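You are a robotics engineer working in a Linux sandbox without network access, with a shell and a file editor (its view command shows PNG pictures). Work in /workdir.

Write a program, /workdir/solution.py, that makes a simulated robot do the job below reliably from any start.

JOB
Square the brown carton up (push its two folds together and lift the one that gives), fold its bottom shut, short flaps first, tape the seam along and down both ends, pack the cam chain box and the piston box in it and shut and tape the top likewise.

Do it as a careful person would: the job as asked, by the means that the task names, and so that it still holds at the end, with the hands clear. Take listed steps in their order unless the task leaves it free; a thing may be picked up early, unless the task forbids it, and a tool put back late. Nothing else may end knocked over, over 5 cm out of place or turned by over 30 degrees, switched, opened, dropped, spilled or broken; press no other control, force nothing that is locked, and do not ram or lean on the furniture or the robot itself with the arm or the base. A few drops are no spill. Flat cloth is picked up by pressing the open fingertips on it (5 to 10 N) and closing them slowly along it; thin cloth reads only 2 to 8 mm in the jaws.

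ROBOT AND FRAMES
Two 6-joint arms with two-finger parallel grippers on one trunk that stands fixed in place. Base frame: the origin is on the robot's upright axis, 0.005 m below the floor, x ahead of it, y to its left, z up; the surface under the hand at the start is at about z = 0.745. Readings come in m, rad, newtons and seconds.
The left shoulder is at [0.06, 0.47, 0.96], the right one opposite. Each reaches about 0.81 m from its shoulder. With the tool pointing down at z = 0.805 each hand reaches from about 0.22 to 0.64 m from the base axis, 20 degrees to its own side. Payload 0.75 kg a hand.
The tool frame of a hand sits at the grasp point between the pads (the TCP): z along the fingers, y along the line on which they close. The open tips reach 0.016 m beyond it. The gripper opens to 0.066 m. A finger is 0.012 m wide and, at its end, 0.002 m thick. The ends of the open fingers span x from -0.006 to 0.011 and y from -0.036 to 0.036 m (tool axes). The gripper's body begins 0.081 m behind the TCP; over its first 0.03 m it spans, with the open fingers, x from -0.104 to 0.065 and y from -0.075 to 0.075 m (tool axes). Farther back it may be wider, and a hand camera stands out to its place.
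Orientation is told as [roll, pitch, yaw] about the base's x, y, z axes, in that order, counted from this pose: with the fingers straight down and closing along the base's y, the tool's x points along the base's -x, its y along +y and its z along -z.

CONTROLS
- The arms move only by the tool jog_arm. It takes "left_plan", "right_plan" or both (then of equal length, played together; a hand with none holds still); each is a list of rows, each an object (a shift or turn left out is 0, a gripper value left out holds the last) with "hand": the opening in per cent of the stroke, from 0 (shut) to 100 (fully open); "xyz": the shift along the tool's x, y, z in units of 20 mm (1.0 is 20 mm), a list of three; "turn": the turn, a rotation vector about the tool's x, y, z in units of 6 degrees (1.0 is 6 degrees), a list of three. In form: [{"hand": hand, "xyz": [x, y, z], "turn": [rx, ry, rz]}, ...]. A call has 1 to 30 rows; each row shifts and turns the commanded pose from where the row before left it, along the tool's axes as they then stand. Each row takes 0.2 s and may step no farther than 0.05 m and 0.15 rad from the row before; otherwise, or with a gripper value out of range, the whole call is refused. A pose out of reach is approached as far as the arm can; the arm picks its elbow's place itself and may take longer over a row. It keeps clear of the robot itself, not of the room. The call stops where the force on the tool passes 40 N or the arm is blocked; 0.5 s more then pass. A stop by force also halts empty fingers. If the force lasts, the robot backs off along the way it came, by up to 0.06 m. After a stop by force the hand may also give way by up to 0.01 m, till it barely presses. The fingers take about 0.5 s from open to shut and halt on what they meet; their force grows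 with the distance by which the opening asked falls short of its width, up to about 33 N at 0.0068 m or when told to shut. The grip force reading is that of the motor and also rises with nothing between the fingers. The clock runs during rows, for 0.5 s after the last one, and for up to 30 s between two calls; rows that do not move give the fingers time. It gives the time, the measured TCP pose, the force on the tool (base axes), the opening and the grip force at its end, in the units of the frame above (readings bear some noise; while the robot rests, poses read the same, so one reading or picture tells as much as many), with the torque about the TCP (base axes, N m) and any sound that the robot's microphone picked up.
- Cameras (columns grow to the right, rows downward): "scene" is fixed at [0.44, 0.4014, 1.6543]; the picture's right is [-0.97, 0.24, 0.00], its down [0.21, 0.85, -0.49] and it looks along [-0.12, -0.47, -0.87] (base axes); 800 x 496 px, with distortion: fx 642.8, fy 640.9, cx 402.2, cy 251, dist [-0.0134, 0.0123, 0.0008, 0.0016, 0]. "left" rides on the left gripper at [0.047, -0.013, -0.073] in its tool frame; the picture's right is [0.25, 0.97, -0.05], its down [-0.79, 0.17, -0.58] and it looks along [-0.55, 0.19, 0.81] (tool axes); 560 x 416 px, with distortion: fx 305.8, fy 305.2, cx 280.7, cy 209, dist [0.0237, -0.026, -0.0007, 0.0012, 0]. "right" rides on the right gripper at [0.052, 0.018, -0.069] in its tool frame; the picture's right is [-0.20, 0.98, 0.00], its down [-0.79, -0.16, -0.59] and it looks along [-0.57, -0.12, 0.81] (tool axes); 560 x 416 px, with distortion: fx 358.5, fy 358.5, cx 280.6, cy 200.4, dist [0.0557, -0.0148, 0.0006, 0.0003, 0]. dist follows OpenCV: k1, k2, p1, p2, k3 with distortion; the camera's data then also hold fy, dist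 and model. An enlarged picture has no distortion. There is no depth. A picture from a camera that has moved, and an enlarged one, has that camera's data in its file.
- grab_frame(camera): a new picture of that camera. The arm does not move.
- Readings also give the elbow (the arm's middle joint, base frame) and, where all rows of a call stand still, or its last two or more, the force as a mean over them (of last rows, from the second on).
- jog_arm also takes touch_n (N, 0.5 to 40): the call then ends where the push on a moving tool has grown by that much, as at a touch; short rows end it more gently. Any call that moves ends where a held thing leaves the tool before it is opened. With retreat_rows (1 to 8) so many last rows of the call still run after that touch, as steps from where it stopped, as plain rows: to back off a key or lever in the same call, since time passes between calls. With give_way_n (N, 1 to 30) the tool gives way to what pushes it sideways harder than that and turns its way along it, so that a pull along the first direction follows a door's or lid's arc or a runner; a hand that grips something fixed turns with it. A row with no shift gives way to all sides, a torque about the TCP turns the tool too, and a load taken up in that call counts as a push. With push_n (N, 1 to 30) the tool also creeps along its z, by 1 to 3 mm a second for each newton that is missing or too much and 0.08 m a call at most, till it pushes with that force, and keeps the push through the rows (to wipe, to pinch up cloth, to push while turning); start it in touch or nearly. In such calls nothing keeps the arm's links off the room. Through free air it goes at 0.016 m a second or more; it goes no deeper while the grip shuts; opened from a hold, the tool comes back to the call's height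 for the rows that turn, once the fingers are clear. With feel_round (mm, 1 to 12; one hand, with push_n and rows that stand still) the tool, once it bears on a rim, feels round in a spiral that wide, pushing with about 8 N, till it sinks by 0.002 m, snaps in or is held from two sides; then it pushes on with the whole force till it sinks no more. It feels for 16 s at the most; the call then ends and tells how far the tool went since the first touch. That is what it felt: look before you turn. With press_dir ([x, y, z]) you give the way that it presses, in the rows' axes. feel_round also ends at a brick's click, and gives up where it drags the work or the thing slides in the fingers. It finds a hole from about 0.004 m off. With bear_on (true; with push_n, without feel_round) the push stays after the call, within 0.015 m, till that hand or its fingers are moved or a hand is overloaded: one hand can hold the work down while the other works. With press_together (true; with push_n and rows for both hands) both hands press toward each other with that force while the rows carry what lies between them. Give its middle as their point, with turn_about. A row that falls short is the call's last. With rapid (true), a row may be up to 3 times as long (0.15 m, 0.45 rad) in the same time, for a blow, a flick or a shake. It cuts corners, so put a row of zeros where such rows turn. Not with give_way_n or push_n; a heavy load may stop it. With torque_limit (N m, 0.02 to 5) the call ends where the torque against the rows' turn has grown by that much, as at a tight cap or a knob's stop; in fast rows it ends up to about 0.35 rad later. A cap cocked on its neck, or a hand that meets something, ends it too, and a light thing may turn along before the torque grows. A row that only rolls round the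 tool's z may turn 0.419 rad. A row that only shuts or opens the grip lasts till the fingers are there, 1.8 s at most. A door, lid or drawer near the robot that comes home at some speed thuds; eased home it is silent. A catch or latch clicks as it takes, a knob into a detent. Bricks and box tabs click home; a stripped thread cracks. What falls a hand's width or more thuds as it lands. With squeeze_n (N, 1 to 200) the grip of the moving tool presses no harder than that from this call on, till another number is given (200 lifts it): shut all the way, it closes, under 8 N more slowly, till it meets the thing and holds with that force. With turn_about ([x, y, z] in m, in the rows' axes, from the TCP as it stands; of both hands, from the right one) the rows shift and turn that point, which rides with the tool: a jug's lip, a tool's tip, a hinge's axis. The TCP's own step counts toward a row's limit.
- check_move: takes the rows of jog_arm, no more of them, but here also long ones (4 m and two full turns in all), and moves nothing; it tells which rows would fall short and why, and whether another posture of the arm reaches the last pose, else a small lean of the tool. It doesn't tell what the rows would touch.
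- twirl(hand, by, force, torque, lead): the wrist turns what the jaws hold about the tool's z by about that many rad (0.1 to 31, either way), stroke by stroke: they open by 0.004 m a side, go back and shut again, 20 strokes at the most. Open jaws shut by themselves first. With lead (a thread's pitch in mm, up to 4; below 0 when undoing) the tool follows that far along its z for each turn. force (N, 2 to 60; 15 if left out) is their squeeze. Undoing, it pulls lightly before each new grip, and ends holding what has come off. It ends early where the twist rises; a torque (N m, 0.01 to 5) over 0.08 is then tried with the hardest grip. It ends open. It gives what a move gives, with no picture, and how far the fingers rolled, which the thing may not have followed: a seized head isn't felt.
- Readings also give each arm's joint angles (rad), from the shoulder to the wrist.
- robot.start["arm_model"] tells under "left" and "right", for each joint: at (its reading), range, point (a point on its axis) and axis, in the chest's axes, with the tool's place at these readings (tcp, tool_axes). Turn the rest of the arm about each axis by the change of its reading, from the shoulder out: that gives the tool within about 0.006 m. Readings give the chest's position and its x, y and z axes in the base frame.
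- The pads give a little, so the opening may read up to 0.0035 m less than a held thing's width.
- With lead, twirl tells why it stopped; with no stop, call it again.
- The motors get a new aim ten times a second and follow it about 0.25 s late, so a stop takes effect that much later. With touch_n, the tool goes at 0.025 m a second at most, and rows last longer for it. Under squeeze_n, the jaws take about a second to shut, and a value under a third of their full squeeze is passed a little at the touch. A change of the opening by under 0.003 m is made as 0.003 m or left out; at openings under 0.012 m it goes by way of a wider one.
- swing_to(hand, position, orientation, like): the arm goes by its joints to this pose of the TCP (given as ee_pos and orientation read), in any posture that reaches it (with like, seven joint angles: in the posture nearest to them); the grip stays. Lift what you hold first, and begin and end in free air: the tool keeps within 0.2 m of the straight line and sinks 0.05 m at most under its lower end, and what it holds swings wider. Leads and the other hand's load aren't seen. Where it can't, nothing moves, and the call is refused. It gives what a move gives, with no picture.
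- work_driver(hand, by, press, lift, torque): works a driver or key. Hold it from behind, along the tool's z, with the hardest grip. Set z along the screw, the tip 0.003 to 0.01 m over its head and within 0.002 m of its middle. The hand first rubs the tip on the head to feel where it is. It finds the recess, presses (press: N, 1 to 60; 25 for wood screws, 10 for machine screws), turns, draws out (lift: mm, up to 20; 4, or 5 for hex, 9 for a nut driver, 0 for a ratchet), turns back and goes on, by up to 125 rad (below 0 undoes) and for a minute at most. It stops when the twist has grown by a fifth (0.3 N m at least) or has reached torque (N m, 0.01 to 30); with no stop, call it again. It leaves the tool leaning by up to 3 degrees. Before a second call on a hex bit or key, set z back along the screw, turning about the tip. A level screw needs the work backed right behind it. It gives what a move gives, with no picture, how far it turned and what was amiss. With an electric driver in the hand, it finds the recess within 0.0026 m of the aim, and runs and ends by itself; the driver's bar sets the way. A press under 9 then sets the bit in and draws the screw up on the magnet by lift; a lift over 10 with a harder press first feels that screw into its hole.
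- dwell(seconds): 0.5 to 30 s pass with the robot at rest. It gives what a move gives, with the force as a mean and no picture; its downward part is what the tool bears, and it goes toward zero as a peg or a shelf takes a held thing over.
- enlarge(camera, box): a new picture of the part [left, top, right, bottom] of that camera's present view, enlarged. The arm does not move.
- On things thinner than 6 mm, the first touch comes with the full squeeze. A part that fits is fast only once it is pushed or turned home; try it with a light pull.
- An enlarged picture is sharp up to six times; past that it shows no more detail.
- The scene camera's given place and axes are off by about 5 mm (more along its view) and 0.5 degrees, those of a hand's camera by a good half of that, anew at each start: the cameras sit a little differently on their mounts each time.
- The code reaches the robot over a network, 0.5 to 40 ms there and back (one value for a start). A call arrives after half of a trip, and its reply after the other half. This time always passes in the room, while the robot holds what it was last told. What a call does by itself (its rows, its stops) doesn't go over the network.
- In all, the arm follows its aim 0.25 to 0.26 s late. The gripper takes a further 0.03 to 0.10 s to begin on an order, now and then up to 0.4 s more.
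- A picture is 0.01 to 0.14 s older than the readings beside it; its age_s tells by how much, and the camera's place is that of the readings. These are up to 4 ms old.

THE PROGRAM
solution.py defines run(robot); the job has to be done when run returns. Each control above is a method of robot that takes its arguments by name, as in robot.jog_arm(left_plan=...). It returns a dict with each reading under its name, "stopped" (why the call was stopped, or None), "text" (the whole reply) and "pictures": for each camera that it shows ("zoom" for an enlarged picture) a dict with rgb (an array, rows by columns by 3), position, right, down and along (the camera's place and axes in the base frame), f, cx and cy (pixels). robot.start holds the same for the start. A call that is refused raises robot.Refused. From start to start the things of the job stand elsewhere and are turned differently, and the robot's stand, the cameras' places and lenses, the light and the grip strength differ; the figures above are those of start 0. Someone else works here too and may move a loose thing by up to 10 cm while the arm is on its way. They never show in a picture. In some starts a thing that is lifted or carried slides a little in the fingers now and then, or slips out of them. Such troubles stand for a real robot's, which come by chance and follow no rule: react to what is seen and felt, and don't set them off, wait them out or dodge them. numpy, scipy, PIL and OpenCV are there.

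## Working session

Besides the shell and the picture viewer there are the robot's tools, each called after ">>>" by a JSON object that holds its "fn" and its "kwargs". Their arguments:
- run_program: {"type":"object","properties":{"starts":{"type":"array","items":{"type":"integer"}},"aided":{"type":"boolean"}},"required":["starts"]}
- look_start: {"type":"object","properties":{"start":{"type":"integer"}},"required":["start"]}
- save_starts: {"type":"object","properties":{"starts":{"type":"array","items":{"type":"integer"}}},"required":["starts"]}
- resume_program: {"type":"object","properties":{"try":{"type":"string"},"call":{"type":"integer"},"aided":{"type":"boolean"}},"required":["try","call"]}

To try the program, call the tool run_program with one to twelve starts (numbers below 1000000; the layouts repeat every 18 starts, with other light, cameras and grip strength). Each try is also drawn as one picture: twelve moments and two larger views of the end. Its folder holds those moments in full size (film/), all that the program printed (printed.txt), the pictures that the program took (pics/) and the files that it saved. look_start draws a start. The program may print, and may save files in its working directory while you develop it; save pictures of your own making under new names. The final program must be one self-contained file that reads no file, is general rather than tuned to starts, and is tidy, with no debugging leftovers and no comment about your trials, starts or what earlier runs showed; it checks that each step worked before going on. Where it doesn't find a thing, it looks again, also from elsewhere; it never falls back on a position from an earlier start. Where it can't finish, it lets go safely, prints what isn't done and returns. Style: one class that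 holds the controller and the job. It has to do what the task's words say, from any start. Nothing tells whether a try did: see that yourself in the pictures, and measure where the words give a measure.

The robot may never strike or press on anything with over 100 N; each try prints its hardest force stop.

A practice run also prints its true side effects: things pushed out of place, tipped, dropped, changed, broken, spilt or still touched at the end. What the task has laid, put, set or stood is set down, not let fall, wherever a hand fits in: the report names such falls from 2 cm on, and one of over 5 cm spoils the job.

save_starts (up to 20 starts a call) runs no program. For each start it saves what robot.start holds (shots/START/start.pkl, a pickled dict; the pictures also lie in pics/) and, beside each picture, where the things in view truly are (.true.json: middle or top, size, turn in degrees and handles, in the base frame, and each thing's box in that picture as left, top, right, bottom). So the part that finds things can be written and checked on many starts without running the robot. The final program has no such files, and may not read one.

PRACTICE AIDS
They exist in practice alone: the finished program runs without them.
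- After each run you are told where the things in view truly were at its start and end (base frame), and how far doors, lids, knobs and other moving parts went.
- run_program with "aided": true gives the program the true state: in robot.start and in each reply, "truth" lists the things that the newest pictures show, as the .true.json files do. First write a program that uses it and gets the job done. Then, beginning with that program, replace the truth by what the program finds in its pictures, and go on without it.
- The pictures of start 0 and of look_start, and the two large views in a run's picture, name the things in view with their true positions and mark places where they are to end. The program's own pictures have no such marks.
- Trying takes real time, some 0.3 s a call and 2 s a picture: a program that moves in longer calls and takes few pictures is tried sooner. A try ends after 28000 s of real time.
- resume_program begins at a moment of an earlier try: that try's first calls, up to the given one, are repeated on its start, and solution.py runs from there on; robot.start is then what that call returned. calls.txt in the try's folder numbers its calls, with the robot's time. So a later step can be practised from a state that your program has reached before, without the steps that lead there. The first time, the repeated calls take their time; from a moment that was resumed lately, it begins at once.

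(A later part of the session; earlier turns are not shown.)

```bash
cd /workdir && ls && cat build.sh && cat launcher.py && wc -l parts/*
```

```text
__pycache__
bak
brief.py
build.sh
ctl.py
design.py
dev.py
dry.py
ed.py
feas.py
final.py
fit.py
full.py
gauge.py
gauge2.py
gauge3.py
idf.py
idf2.py
job.py
kin.py
last.py
last.sh
launcher.py
lib.py
mont.py
parts
pics
runs
sfm.py
shots
solution.py
start0
t_box.py
t_cal.py
t_find.py
t_geo.py
t_gres.py
t_grip.py
t_grip0.py
t_packed.py
t_park.py
t_scene.py
t_seq.py
t_survey.py
t_sw.py
t_tape.py
t_zone.py
tab.py
view
vw.py
#!/bin/bash
cd /workdir; cat parts/*.py > final.py
import sys; sys.path.insert(0,'/workdir')
from dev import *
def run(robot): start(robot,giveup=6).run()
   241 parts/00_head.py
   274 parts/05_pictures.py
   271 parts/10_motion.py
   121 parts/15_cameras.py
   301 parts/20_vision.py
   597 parts/30_job.py
  1805 total
```

```bash
cd /workdir && cat parts/30_job.py | head -420
```

```text
    # ------------------------------------------------------------------------------ the boxes
    def box_grasp(self, block, leans):
        """The left hand's way down to a box, leaning along it by one of these angles, or None."""
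        middle, rotation, half = block
        tcp = level(middle) + (self.table + half[2] + 0.009) * Z
        outward = rotation[:, 0] * np.sign(rotation[:, 0] @ (tcp - SHOULDER["left"]))
        rotations = [frame(toward(-Z, along, lean), -along) for lean in leans for along in (outward, -outward)]
        return self.best_way("left", [[(tcp - 0.09 * rotation[:, 2], rotation), (tcp, rotation)] for rotation in rotations])

    def is_at_hand(self, block):
        return norm(level(block[0] - SHOULDER["left"])) < 0.6 and self.box_grasp(block, (18,)) is not None

    def pick_box(self, name, leans):
        self.find(name)
        way = self.box_grasp(self.blocks[name], leans)
        if way is None:
            raise RuntimeError(f"the {name} is out of reach")
        self.travel("left", way, grip=100)
        half = self.blocks[name][2]
        self.move_to("left", shifted(way[1], (half[2] + 0.014) * way[1][1][:, 2] / way[1][1][2, 2]))
        self.confirm(name, ["left"])
        self.ease_down("left", way[1])
        self.grip("left", 0, squeeze=10)
        if abs(self.opening("left") - 2 * half[1]) > 0.008:
            self.grip("left", 100)
            raise RuntimeError(f"the fingers missed the {name}")
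        self.carried["left"] = name, self.blocks.pop(name), way
        self.held["left"] = np.array([[x, 0, 0.009, norm(half[1:])] for x in (-0.03, 0, 0.03)])
        self.move_to("left", way[0])
        return half

    def release(self, hand, block=None):
        """Opens the fingers; what they held is now at this block, or else about where it was taken."""
        name, origin, _ = self.carried.pop(hand)
        self.blocks[name], self.held[hand], self.load[hand] = block or origin, np.zeros((0, 4)), (0, np.zeros(3))
        self.grip(hand, 100)

    def work_room(self):
        """The blocks that the flat carton passes through, and those that the left hand needs beside the carton."""
        middle, rotation, half = self.blocks["carton"]
        place = self.open_place() + self.table * Z
        passage = [(*pose, half + vec(0.012, 0.012, 0.1)) for pose in between((middle, rotation), (place, rot(-Z * 90 * DEG)), 5)]
        return passage + [(place + (0.5 + low) * Z, np.eye(3), vec(ahead, aside, 0.5)) for ahead, aside, low in
                          ((0.155, 0.225, 0), (0.06, 0.37, 0), (0.075, 0.48, 0.042), (0.16, 0.38, 0.058))]

    def is_aside(self, block):
        """Whether a box is out of the way and within easy reach."""
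        return all(distance(outline(block), room) > 0 for room in self.work_room()) and self.is_at_hand(block)

    def parking(self, name):
        """The block where a box has the most room when it is set aside."""
        here, _, half = self.blocks[name]
        near = [outline(self.blocks[other]) for other in ("carton", "leaflet", *BOXES) if other != name and other in self.blocks]
        points, options = level(np.vstack([self.taken, *near])) + self.table * Z, []
        for x, y, turn in itertools.product(np.arange(0.34, 0.63, 0.015), np.arange(0.09, 0.6, 0.015), (-50, -25, 0, 25, 50)):
            middle = vec(x, y, here[2])
            pose = middle, rot(Z * (heading(middle - SHOULDER["left"]) + turn * DEG))
            room = distance(points, (*pose, half + vec(0, 0.02, 0.1)))  # the fingers need room too
            if room > 0.008:
                options.append((min(room, 0.035) - 0.02 * norm(middle - here), pose))
        for _, pose in sorted(options, key=lambda option: -option[0]):
            if all(self.is_aside((*shifted(pose, 0.008 * error), half)) for error in (X, -X, Y, -Y)):
                return *pose, half
        raise RuntimeError(f"there is no room for the {name}")

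    def park_box(self, name):
        middle, rotation, _ = self.parking(name)
        half = self.pick_box(name, (18, 30, 42))
        lean = np.arccos(-self.aim("left")[1][2, 2]) / DEG
        down = level(middle) + (self.table + half[2] + 0.009) * Z, frame(toward(-Z, rotation[:, 0], lean), -rotation[:, 0])
        self.travel("left", [shifted(down, 0.1 * Z), down])
        self.move_to("left", shifted(down, 0.07 * Z))
        self.ease_down("left", down)
        self.release("left", (down[0] - 0.009 * Z, rotation, half))
        self.move_by("left", 0.1 * Z)

    def is_over_carton(self, point):
        return (abs((point - self.middle) @ np.c_[self.u, self.v]) < (HALF_LENGTH, HALF_WIDTH)).all()

    def is_packed(self, name):
        """Whether a patch of the box's colour stands out from the carton's floor."""
        floor = np.array([level(self.middle) + along * self.u + across * self.v + (self.table + 0.035) * Z
                          for along in np.linspace(-0.11, 0.11, 45) for across in np.linspace(-0.075, 0.075, 31)])
        for aside in (0, 0.04, -0.04):
            for view in self.look("left", self.middle - 0.1 * self.u + aside * self.v + 0.36 * Z, self.middle):
                pixels = project(view, floor)[0]
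                clear = lookup(view.clear, pixels) > 0
                if clear.mean() > 0.6:
                    red, green, blue = np.log(lookup(cv2.blur(view.rgb, (3, 3)), pixels[clear]) + 6.0).T
                    hue, contrast = (blue - red, 0.85) if BOXES[name][1] == "blue" else (red - 2 * green + blue, 0.3)
                    return np.percentile(hue, 98) - np.median(hue) > contrast
        raise RuntimeError("the carton's floor is not to be seen")

    def lay_in(self, name, lean):
        """Lays a box along one side of the carton's floor, clear of where the short flaps swing.

        The gripper's body is nearly as wide as the carton, so it stays in the middle and the hand leans.
        """
        self.rest("right")
        self.look("right", self.middle + 0.3 * self.u - 0.15 * self.v + 0.32 * Z, self.middle)
        half = self.pick_box(name, (18,))
        rotation = rot(lean * DEG * self.u) @ frame(toward(-Z, self.u, 18), -self.u)
        height = 0.008 + (half[2] + 0.009) * np.cos(lean * DEG) + half[1] * abs(np.sin(lean * DEG))
        down = level(self.middle) + 0.0955 * (rotation[:, 2] @ self.v) * self.v + (self.table + height) * Z, rotation
        way = [(down[0] + 0.21 * Z - 0.02 * self.u, rot(-22 * DEG * self.v) @ rotation), shifted(down, 0.06 * Z - 0.005 * self.u), down]
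        self.travel("left", way)
        self.confirm("carton", ["right"])
        self.move_to("left", *way[1:], step=0.01)
        self.release("left")
        self.move_to("left", *way[1::-1], step=0.012)
        self.find("carton")

    def pack(self, name, lean):
        if not self.is_packed(name):
            self.lay_in(name, lean)
            if not self.is_packed(name):
                raise RuntimeError(f"the {name} is not in the carton")
        self.packed.add(name)
        del self.blocks[name]

    # ------------------------------------------------------------------------------ squaring up
    def open_place(self):
        """Where the flat carton is opened: both hands reach its folds there, and the gun is not in their way."""
        middle, rotation, half = self.gun_home
        return vec(self.bench_x, np.clip(middle[1] + abs(rotation[1]) @ half + 0.36, -0.075, -0.01), 0)

    def floor(self):
        """The middle of the wall that the lying carton rests on."""
        return level(self.middle) - SHORT_WALL / 2 * np.cos(self.corner * DEG) * self.u + self.table * Z

    def drag_way(self, hand, press, shift, turn):
        """The hand's way that shifts and turns the flat carton by pressing on this point of it, or None."""
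        points = [self.middle + shift * t + rot(Z * turn * t * t) @ press for t in np.linspace(0, 1, 7)]
        points = [points[0] + 0.06 * Z, *points, points[-1] + 0.06 * Z]
        outward = [rot(Z * aside * DEG) @ unit(level(points[0] - SHOULDER[hand])) for aside in (0, 30, -30)]
        return self.best_way(hand, [[tip_at(point, frame(toward(-Z, way, lean), -way)) for point in points] for lean in (15, 30, 45) for way in outward])

    def drag_flat(self):
        """Slides the flat carton under the fingertips to where both hands can reach its folds."""
        shift, turn = self.open_place() - level(self.middle), wrap(-90 * DEG - heading(self.u))
        presses = {"left": -0.18 * self.u - 0.04 * self.v, "right": 0.085 * self.u + 0.006 * Z}
        for press in presses.values():  # the hands keep off the deck
            press += np.clip(0.32 - self.middle[0] - press[0], 0, 0.12 - press @ self.v) * self.v
        ways = {hand: self.drag_way(hand, presses[hand], shift, turn) for hand in HANDS}
        if not all(ways[hand] and norm(level(ways[hand][0][0] - SHOULDER[hand])) < 0.7 for hand in HANDS):
            # The nearer hand first brings it within the other's reach.
            hand, shift, turn = "left" if self.middle[1] > 0 else "right", shift / 2, 0
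            ways = {hand: self.drag_way(hand, 0.003 * Z, shift, turn)}
        if not all(ways.values()):
            raise RuntimeError("the carton is out of reach")
        for hand, way in ways.items():
            self.travel(hand, way, grip=0)
        self.confirm("carton", HANDS)
        self.move({hand: [shifted(way[1], 0.008 * Z)] for hand, way in ways.items()}, step=0.008)
        self.press_down(ways, 0.004)
        self.move({hand: [shifted(pose, self.aim(hand)[0] - way[1][0]) for pose in way[2:]] for hand, way in ways.items()}, step=0.008)
        self.place_carton(self.middle + shift, rot(Z * turn) @ self.u)
        self.find("carton")

    def open_folds(self):
        """Pushes the two folds together and lifts the right one along its arc till the walls stand upright."""
        floor, u, v, start = self.floor(), self.u, self.v, self.corner
        rotation = {hand: frame(toward(-Z, SIDE[hand] * u, 45), -v) for hand in HANDS}
        raised = dict.fromkeys(HANDS, 0)  # by how much a hand must aim higher to meet its fold

        def at_fold(hand, push, angle=start, height=0):
            diagonal = LONG_WALL * u + SHORT_WALL * toward(u, Z, angle)
            point = push * u + 0.004 * Z if hand == "left" else diagonal - push * unit(diagonal) + 0.005 * Z
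            return tip_at(floor - LONG_WALL / 2 * u + point + (height + raised[hand]) * Z, rotation[hand])

        for hand in HANDS:
            self.travel(hand, [at_fold(hand, -0.022, height=0.07), at_fold(hand, -0.022, 2), at_fold(hand, 0.01, 90)], grip=0)
        self.confirm("carton", HANDS)
        self.doubts = [("lying", corner, self.folds) for corner in (2, 25, 55, 90, 120)]
        self.move({hand: [at_fold(hand, -0.022)] for hand in HANDS}, step=0.008)
        if start < 5:  # the folds are only a few millimetres high, so each hand feels for the table first
            self.press_down(HANDS, 0.003)
            wanted = {hand: self.tip(hand)[2] + {"left": 0.003, "right": 0.009}[hand] for hand in HANDS}
            raised = {hand: self.tip(hand)[2] - self.table - 0.0015 for hand in HANDS}
            for push in (-0.022, -0.016, -0.01, -0.005):
                self.move({hand: [at_fold(hand, push)] for hand in HANDS}, step=0.003)
                raised = {hand: raised[hand] + 0.6 * (wanted[hand] - self.tip(hand)[2]) for hand in HANDS}
        self.move({"left": [at_fold("left", 0.005)], "right": [at_fold("right", 0)]}, step=0.004)
        push = 0.006
        for angle in start + vec(0, 0, 1, 2, 3, 5, 8, 12, 18, 28):  # pushes hard, but short of the arms' force stop
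            self.move_to("right", at_fold("right", push, angle), step=0.004)
            spare = 28 - max(map(self.force, HANDS))
            push = min(push + np.clip(spare / 2000, -0.004, 0.005), np.interp(angle, (10, 30), (0.028, 0.015)))
        self.move_to("right", *[at_fold("right", 0.01, angle) for angle in np.linspace(start + 28, 90, 5)[1:]], step=0.008)
        self.corner = 90
        self.place_carton(floor, u)

    def set_creases(self):
        """Leans the walls well past upright, so that they do not spring back flat."""
        floor, u, v = self.floor(), self.u, self.v

        def on_top(angle, press):
            return tip_at(floor - 0.06 * u + SHORT_WALL * toward(u, Z, angle) + (0.007 - press) * Z, frame(toward(-Z, u, 37), -v))

        self.move_by("left", 0.05 * Z - 0.04 * u)
        self.travel("left", [on_top(94, -0.04), on_top(94, 0), on_top(130, 0)])
        self.move_to("left", on_top(94, 0.005), step=0.008)
        self.move_by("right", -0.06 * self.aim("right")[1][:, 2], step=0.01)
        self.move_to("left", *[on_top(angle, 0.004) for angle in (105, 115, 123, 130)], step=0.008)
        self.dwell(3)
        self.move_to("left", *[on_top(angle, 0.003) for angle in (123, 115, 105, 92)], step=0.008)
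        self.move_by("left", 0.05 * Z, step=0.008)
        self.corner = 97

    def square_up(self):
        self.open_folds()
        self.set_creases()
        self.find("carton")

    # ------------------------------------------------------------------------------ turning the carton
    def work_place(self):
        """Where the carton is shut, and its heading: askew, so that each hand has a side and an end to itself."""
        return vec(self.bench_x, np.interp(self.bench_x, BENCH_X, (-0.088, -0.072)), 0), np.interp(self.bench_x, BENCH_X, (-50.5, -47)) * DEG

    def turn_place(self):
        return vec(self.bench_x + 0.015, 0, 0), -90 * DEG

    def is_at(self, place, yaw, slack):
        return norm(level(self.middle - place)) < slack and abs(wrap(heading(self.u) - yaw)) * HALF_LENGTH < slack

    def clamp_and_move(self, clamp, stations, force):
        """Takes the carton's ends between the open hands, which squares it, goes through the stations and lets go.

        clamp(hand, station) gives the pose in which the hand touches its end and the way that it presses.
        """
        ways = {}
        for hand in ("right", "left"):
            touches = [clamp(hand, station) for station in stations]
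            (first, inward), (last, back) = touches[0], touches[-1]
            ways[hand] = [shifted(first, 0.03 * Z - 0.035 * inward), shifted(first, -0.02 * inward), first,
                          *[pressing(self.base[hand], pose, force * direction) for pose, direction in touches],
                          last, shifted(last, -0.012 * back), shifted(last, 0.045 * Z - 0.035 * back)]
            self.travel(hand, ways[hand], grip=100)
        self.confirm("carton", HANDS)
        self.move({hand: way[1:4] for hand, way in ways.items()}, step=0.005)
        self.move({hand: way[4:-3] for hand, way in ways.items()}, step=0.008, turn=0.08)
        self.move({hand: way[-3:] for hand, way in ways.items()}, step=0.006)

    def shift_carton(self, place, yaw):
        """Slides the carton to this place and heading, with two opposite corners caught between the open fingers."""

        def clamp(hand, station):
            share, lift = station
            axes = rot(Z * (heading(self.u) + share * wrap(yaw - heading(self.u))))
            inward, aside = SIDE[hand] * axes[:, 0], SIDE[hand] * axes[:, 1]
            corner = self.middle + share * level(place - self.middle) - HALF_LENGTH * inward + HALF_WIDTH * aside
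            rotation = frame(toward(toward(inward, aside, -25), -Z, 36), -Z)
            return tip_at(corner + 0.011 * inward - 0.028 * aside + (0.03 + lift) * Z, rotation), toward(inward, aside, -25)

        self.clamp_and_move(clamp, [(0, 0), *[(share, 0.006) for share in np.linspace(0, 1, 7)], (1, 0)], force=4)
        self.place_carton(place, rot(Z * yaw) @ X)
        self.find("carton")

    def quarter_turn(self, posture):
        """Rolls the carton about its length between the open hands: what faced the robot comes to face up."""
        rolls = (0, 90) if posture == "lying" else (-90, 0)  # the hands are level when the carton stands
        held = {"bottom up": vec(0, 0, 0.008), "lying": vec(0, -0.008, -0.01), "top up": vec(0, -0.028, 0.008)}[posture]
        place, yaw = self.turn_place()
        end = place + (self.table + MIDDLE_HEIGHT[posture]) * Z

        def clamp(hand, station):
            share, lifted = station
            axes = rot(Z * (heading(self.u) + share * wrap(yaw - heading(self.u))))
            point = self.middle + share * (end - self.middle) + axes @ rot(-X * share * 90 * DEG) @ held
            point = level(point) + (self.table + 0.2) * Z if lifted else point
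            inward, roll = SIDE[hand] * axes[:, 0], np.interp(share, (0, 1), rolls)
            return tip_at(point - inward * HALF_LENGTH, rot(-axes[:, 0] * roll * DEG) @ frame(toward(inward, -Z, 6), -Z)), inward

        turned = posture, 90, self.folds[::-1] if posture == "lying" else self.folds
        self.doubts = [self.carton_state(), turned]
        self.clamp_and_move(clamp, [(0, False), *[(share, True) for share in np.linspace(0, 1, 10)], (1, False)], force=8)
        self.posture, self.corner, self.folds = self.doubts.pop()
        self.place_carton(end, rot(Z * yaw) @ X)
        self.find("carton")

    # ------------------------------------------------------------------------------ flaps
    def on_flap(self, inward, hinge, angle, radius, rotation):
        """The pose with the fingertips on the outside of a flap that is folded by this angle."""
        return tip_at(self.middle + hinge + radius * toward(Z, inward, angle) + 0.003 * toward(-inward, Z, angle), rotation)

    def on_lid(self, along, across, height, rotation):
        return tip_at(self.middle + along * self.u + across * self.v + (HALF_HEIGHT + height) * Z, rotation)

    def fold_short_flaps(self):
        """Folds both at once, so that the pushes cancel, and far past level, since card springs back."""

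        def push(hand, angle, radius=0.05):
            inward = SIDE[hand] * self.u
            rotation = frame(toward(inward, -Z, np.interp(angle, (0, 150), (60, 78))), -self.u)
            return self.on_flap(inward, 0.047 * Z - 0.1215 * inward, angle, radius, rotation)

        ways = {hand: [push(hand, -30, 0.06)] + [push(hand, angle) for angle in np.linspace(0, 150, 12)] for hand in HANDS}
        for hand in HANDS:
            self.travel(hand, ways[hand], grip=100)
        self.confirm("carton", HANDS)
        self.doubts = [self.carton_state(), (self.posture, self.corner, np.array([(0, 45, 0, 45), self.folds[1]]))]
        self.folds[0, 1::2] = 88
        self.move(ways, step=0.007)
        self.dwell(25)
        self.move({hand: way[-2:5:-1] + [shifted(way[6], 0.07 * Z), shifted(way[6], 0.1 * Z + 0.06 * level(SHOULDER[hand] - self.middle))]
                   for hand, way in ways.items()}, step=0.01)
        self.find("carton")

    def fold_long_flaps(self):
        """Folds both at once and leaves the left hand holding them down, a finger on each."""
        u, v = self.u, self.v
        rotation = {"left": frame(0.45 * u - 0.5 * v - 0.75 * Z, -Z), "right": frame(toward(v, -Z, 38), -Z)}
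        along = {"left": -0.01, "right": 0.005}
        ways = {hand: [self.on_flap(-SIDE[hand] * v, 0.05 * Z + SIDE[hand] * 0.087 * v + along[hand] * u, angle, 0.06, rotation[hand])
                       for angle in (-35, *np.linspace(-10, 91, 8))] for hand in HANDS}
        self.travel("left", ways["left"], grip=0)
        self.travel("right", ways["right"], grip=100)
        self.confirm("carton", HANDS)
        self.move(ways, step=0.007)
        self.dwell(25)
        astride = frame(toward(-Z, toward(u, -v, 25), 45), -Z)
        self.move_to("left", *ways["left"][-2:3:-1], step=0.01)
        self.move_to("left", self.on_lid(-0.085, 0.04, 0.09, astride))
        self.move_to("left", self.on_lid(-0.085, 0.015, 0.075, astride), grip=100, step=0.005)
        self.move_to("left", self.on_lid(-0.085, 0, 0.03, astride), self.on_lid(-0.085, 0, -0.018, astride), step=0.006)
        self.move_by("right", 0.05 * Z - 0.03 * v + 0.02 * u)
        self.folds[0] = 90
        self.place_carton(self.middle, u)
        views = self.look("right", self.middle + 0.2 * u - 0.16 * v + 0.3 * Z, self.middle) + [self.snap("left"), self.snap("scene")]
        if not self.note("carton", views) or self.folds[0, ::2].min() < 80:
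            raise RuntimeError("the long flaps are not down")

    # ------------------------------------------------------------------------------ tape
    def gun_rotation(self, ahead, lean):
        """The hand's rotation with the gun nose down, its handle leaning so many degrees ahead."""
        return frame(np.cross(Z, ahead), toward(-Z, -ahead, lean)) @ self.gun_in_hand[1].T

    def gun_way(self, block):
        """The hand's way from the lying gun's handle till it stands on its nose; lifted level it would turn in the jaws."""
        middle, axes, _ = block
        tcp = middle + axes @ GUN_GRIP
        aside = unit(level(tcp - SHOULDER["right"])) * (8 * DEG + self.offset["right"][3])  # spares the forearm's stop
        grasp = tcp, rot(aside) @ axes @ GUN_IN_TOOL
        inside = (rot(Y * (aside @ axes[:, 1])) @ GUN_IN_TOOL).T
        self.gun_in_hand = -inside @ GUN_GRIP, inside
        toe = inside @ (GUN_TOE - GUN_GRIP)
        pivot = level(tcp + grasp[1] @ toe) + (self.table + 0.002) * Z
        upright = pivot, self.gun_rotation(rot(Z * 130 * DEG) @ unit(level(pivot - SHOULDER["right"])), 35)
        return [grasp] + [(pivot - rotation @ toe, rotation) for _, rotation in between(grasp, upright, 10)]

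    def take_gun(self):
        self.find("gun", hands=("right",))
        way = self.gun_way(self.blocks["gun"])
        inside = self.gun_in_hand[1]
        self.travel("right", [shifted(way[0], 0.08 * Z), *way], grip=80, wrist=-1)
        self.move_to("right", shifted(way[0], 0.043 * Z))
        self.confirm("gun", ["right"])
        self.ease_down("right", way[0])
        self.grip("right", 0)
        if abs(self.opening("right") - 2 * HANDLE_HALF[1]) > 0.005:
            self.grip("right", 100)
            raise RuntimeError("the fingers missed the gun's handle")
        self.carried["right"] = "gun", self.blocks.pop("gun"), way
        self.move_to("right", *way[1:])
        self.load["right"] = 0.26, inside @ (0.02 * X - GUN_GRIP)
        cover = [(ROLL, 0.06), (ROLLER, 0.03), (vec(0.09, -0.03, 0), 0.035), (GUN_GRIP - 0.05 * X, 0.025), (GUN_GRIP - 0.09 * X, 0.025)]
        self.held["right"] = np.array([[*inside @ (place - GUN_GRIP), radius] for place, radius in cover])
        self.move_by("right", 0.08 * Z)

    def put_gun_back(self):
        way = self.carried["right"][2][::-1]
        self.travel("right", [shifted(way[0], 0.08 * Z), *way], wrist=-1)
        self.move_to("right", way[0], step=0.01)
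        self.load["right"] = 0, np.zeros(3)
        self.move_to("right", *way[1:])
        self.release("right")
        self.move_by("right", 0.08 * Z)

    def roller_in_hand(self):
        return self.gun_in_hand[0] + self.gun_in_hand[1] @ ROLLER

    def rolling(self, along, down, facing, lean, force=0, gap=0):
        """The pose with the gun's roller pressing with this force on the carton's outline along the seam.

        The point lies so far along u from the middle and down from the lid. The surface there faces so many
        degrees from up toward -u, the way that the gun goes.
        """
        normal, point, inside = toward(Z, -self.u, facing), self.roller_in_hand(), self.gun_in_hand[1]
        # If the gun has swerved away from the wrist, the hand makes up for only a part, lest the arm straighten.
        rotation = self.gun_rotation(-self.u, lean) @ rot(-Y * 0.6 * max(inside[2, 0], 0))
        if facing == 90 and lean > 50:  # low down, the gun is banked to lift the gripper clear of the deck
            rotation = rot(-self.u * np.interp(self.middle[2], (0.783, 0.825), (12, 0)) * DEG) @ rotation
        gap += ROLLER_RADIUS + 0.5 * TAPE_HALF * abs(normal @ rotation @ inside[:, 2])
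        roller = self.middle + along * self.u + (HALF_HEIGHT - down) * Z + gap * normal
        return pressing(self.base["right"], (roller - rotation @ point, rotation), -force * normal, point)

    def dab(self, place, force):
        """Presses the roller on an end, at a place as rolling takes it, and gives how far down it landed.

        The dab slants downward, since friction then helps the grip. By its miss the next one's aim is corrected.
        """
        along, down, facing, lean = place
        self.sounds = ""
        self.move_to("right", shifted(self.rolling(along, down - 0.006, facing, lean, gap=0.006), -self.miss),
                     shifted(self.rolling(*place, force), -self.miss), step=0.004, turn=0.03)
        self.find_grip()
        position, rotation = self.pose("right")
        miss = position + rotation @ self.roller_in_hand() - self.middle - (HALF_HEIGHT - down) * Z
        self.move_to("right", shifted(self.rolling(*place, gap=0.008), -self.miss), step=0.006)
        self.miss = np.clip(self.miss + 0.5 * (miss - (miss @ self.u) * self.u), -0.015, 0.015)
        return down - miss[2]

    def dab_end(self, side, lean):
        """Sticks the tape on the far end (side 1) from below or on the near end (-1) from above. Tells whether any stuck.

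        Each place is dabbed ever harder till the tape is heard, except by the edge, where it may lie already.
        """
        self.miss, least, most, stuck = -0.005 * Z, 3.5, 7.5, []
        for down in (0.051, 0.031, 0.012)[::side]:
            for force in np.arange(least, most, 0.5)[:None if down > 0.02 else 1]:
```

```bash
cd /workdir && sed -n 420,600p parts/30_job.py
```

```text
            for force in np.arange(least, most, 0.5)[:None if down > 0.02 else 1]:
                if any(abs(depth - down) < 0.0075 for depth in stuck):
                    break
                depth = self.dab((side * HALF_LENGTH, min(down, 0.049), -side * 90, lean), force)
                if "rip" in self.sounds:
                    least, most, stuck = force, force + 2, stuck + [depth]
        return bool(stuck)

    def roll_on(self, *places):
        """Rolls the tape on along the lid, and presses again where it is not heard to run off."""
        for along in places:
            self.sounds = ""
            for force in (5, 6, 7, 8):
                self.move_to("right", self.rolling(along, 0, 0, 8, force), step=0.004)
                if "rip" in self.sounds:
                    break
                self.move_to("right", self.rolling(along, 0, 0, 8, gap=0.006), step=0.004)
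                self.find_grip()
            else:
                raise RuntimeError("the tape does not stick to the lid")

    def tape_seam(self):
        """Runs the tape up the far end, along the seam and down the near end, and cuts it there."""
        u, v, end, rolling = self.u, self.v, HALF_LENGTH, self.rolling
        # On the ends the gun lies as flat as the room allows: the grip can then press it hardest.
        far, near = np.interp(self.bench_x, BENCH_X, (-40, -56)), np.interp(self.middle[2], (0.783, 0.83), (64, 73))
        self.travel("right", [rolling(end, 0, -60, -30, gap=0.04), rolling(end, 0.04, -90, far, gap=0.012), rolling(0, 0, 0, 0),
                              rolling(-end, 0.04, 90, near, gap=0.012)], wrist=-1)
        self.find_grip()
        self.move_to("right", rolling(end, 0.025, -90, far, gap=0.015), step=0.012)
        if not self.dab_end(1, far):
            raise RuntimeError("the tape does not stick to the far end")
        self.move_to("right", rolling(end, 0, -55, -28, gap=0.012), rolling(end, 0, -20, 0, gap=0.014), step=0.008)
        self.find_grip()
        self.move_to("right", rolling(end - 0.012, 0, 0, 8, gap=0.006), rolling(end - 0.012, 0, 0, 8, 5), step=0.004, turn=0.03)
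        self.find_grip()
        self.roll_on(0.078, 0.044, 0.012)
        beside = frame(0.55 * u - 0.55 * v - 0.63 * Z, -Z)
        self.move_by("left", 0.05 * Z)
        self.move_to("left", shifted(self.aim("left"), 0.11 * v - 0.02 * u), self.on_lid(-0.04, 0.12, 0.035, beside), grip=0)
        self.roll_on(-0.022, -0.055)
        hold = self.on_lid(0.04, 0.058, 0, beside)
        self.move_to("left", shifted(hold, 0.025 * Z))
        self.move_to("left", hold, pressing(self.base["left"], hold, -11 * Z), step=0.006)
        self.roll_on(-0.085, 0.009 - end)
        self.move_to("right", rolling(0.01 - end, 0, 0, 10, gap=0.006), rolling(-end, 0, 30, 35, gap=0.014),
                     rolling(-end, 0, 60, near - 4, gap=0.014), step=0.008)
        self.find_grip()
        self.dab_end(-1, near)
        self.move_to("right", rolling(-end, 0.03, 90, 42, gap=0.008), step=0.008, turn=0.05)
        for lean in range(39, 23, -3):
            self.find_grip()
            self.move_to("right", rolling(-end, 0.038, 90, lean, 3), step=0.004, turn=0.03)
            if "snap" in self.sounds:
                break
        self.move_to("right", rolling(-end, 0.035, 90, lean, gap=0.025), rolling(-end, 0, 70, 30, gap=0.06), step=0.008)
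        self.move_to("left", hold, shifted(hold, 0.035 * Z), step=0.012)

    def shut_and_tape(self):
        self.fold_long_flaps()
        self.take_gun()
        self.tape_seam()
        self.put_gun_back()
        if (self.tape_shows(self.find("carton")) < 0.1).any():
            raise RuntimeError("the tape does not run all along the seam and down both ends")
        self.taped.add(self.posture)
        self.folds[0] = 90
        self.place_carton(self.middle, self.u)

    # ------------------------------------------------------------------------------ the job
    def stages(self):
        """The job's stages in their order, each a list of steps: its preparations and last its aim.

        A step is what it is called, whether it is done, and what does it.
        """
        def placing(place, slack):
            return "placing the carton", lambda: self.is_at(*place(), slack), lambda: self.shift_carton(*place())

        def turning(what, posture):
            return what, lambda: self.posture == posture, lambda: self.quarter_turn(posture)

        def parking(name):
            return f"setting the {name} aside", lambda: self.is_aside(self.blocks[name]), lambda: self.park_box(name)

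        def packing(name, lean):
            yield f"fetching the {name}", lambda: self.is_at_hand(self.blocks[name]), lambda: self.park_box(name)
            yield f"packing the {name}", lambda: name in self.packed, lambda: self.pack(name, lean)

        def folding(side):
            return f"folding the {side}'s short flaps", lambda: self.folds[0, 1::2].min() > 82, self.fold_short_flaps

        def taping(side):
            return f"shutting and taping the {side}", lambda: side + " up" in self.taped, self.shut_and_tape

        flat = "placing the flat carton", lambda: self.corner > 5 or self.is_at(self.open_place(), -90 * DEG, 0.02), self.drag_flat
        return [[("finding the things", lambda: self.bench_x is not None, self.survey)],
                [parking("piston box"), parking("cam chain box"), flat, ("squaring the carton up", lambda: self.corner > 70, self.square_up)],
                [turning("standing it bottom up", "bottom up")],
                [folding("bottom")],
                [folding("bottom"), placing(self.work_place, 0.012), taping("bottom")],
                [placing(self.turn_place, 0.025), turning("laying it on its side", "lying")],
                [turning("standing it top up", "top up")],
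                [placing(self.work_place, 0.009), *packing("cam chain box", 20)],
                [placing(self.work_place, 0.015), *packing("piston box", -16)],
                [folding("top")],
                [folding("top"), placing(self.work_place, 0.015), taping("top")]]

    def withdraw(self, hand):
        """Backs the hand off the carton or whatever else it is close to."""
        for _ in range(3):
            position, rotation = self.aim(hand)
            if not self.load[hand][0] or (position - self.middle) @ self.u > -HALF_LENGTH:
                break
            upright = self.gun_rotation(-self.u, 25)  # lifted as it lies at the near end, the gun would overstretch the arm
            position = position + (rotation - upright) @ self.roller_in_hand() + 0.015 * (Z - self.u)
            if self.attempt(self.move_to, hand, (position, upright), step=0.008, turn=0.05):
                break
        position, rotation = self.aim(hand)
        inside = self.posture != "lying" and self.is_over_carton(position)
        back = 0.04 * Z if inside else 0.02 * unit(level(position - self.middle)) if hand in self.carried else -0.035 * rotation[:, 2]
        for shift in (back, *[0.04 * Z] * 5):
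            balls = self.arm_balls(hand, self.goal[hand])
            if min(block_distance(balls, block).min() for block in self.blocks.values()) > 0.02 or not self.attempt(self.move_by, hand, shift):
                return

    def set_down(self, hand):
        """Puts what the hand holds back where it was taken."""
        name, _, way = self.carried[hand]
        if self.opening(hand) < 0.01:
            self.release(hand)
        elif name == "gun":
            self.put_gun_back()
        else:
            self.travel(hand, way)
            self.move_to(hand, way[1], step=0.012)
            self.release(hand)
            self.move_to(hand, way[0])

    def clear_hands(self):
        """Leaves the hands empty and out of the way."""
        self.dwell(1)
        self.anchor()
        if self.middle is not None:
            self.withdraw("right")
            self.withdraw("left")
        for hand in ("left", "right") * 2:
            if hand not in self.carried or self.attempt(self.set_down, hand):
                self.attempt(self.rest, hand)

    def attempt(self, action, *arguments, **options):
        """Runs an action and tells whether it went through."""
        try:
            action(*arguments, **options)
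        except (RuntimeError, self.robot.Refused) as trouble:
            print(f"Trouble: {trouble}.")
            return False
        return True

    def work_through(self, steps):
        """Does a stage, starting again from what is seen after any trouble. Tells whether its aim was reached."""
        tries, reached = [0] * len(steps), steps[-1][1]
        while not reached() and tries[-1] < TRIES:
            due = next(k for k, (_, done, _) in enumerate(steps) if tries[k] < TRIES and not done())
            tries[due] += 1
            if not self.attempt(steps[due][2]):
                self.clear_hands()
                if self.bench_x is not None and not any(self.attempt(self.find, "carton") for _ in range(2)):
                    return False
        return reached()

    def run(self):
        left_over = [steps[-1][0] for steps in itertools.dropwhile(self.work_through, self.stages())]
        self.clear_hands()
        print("Not done: " + "; ".join(left_over) + "." if left_over else "The carton is packed and taped.")


def run(robot):
    CartonPacker(robot).run()
```

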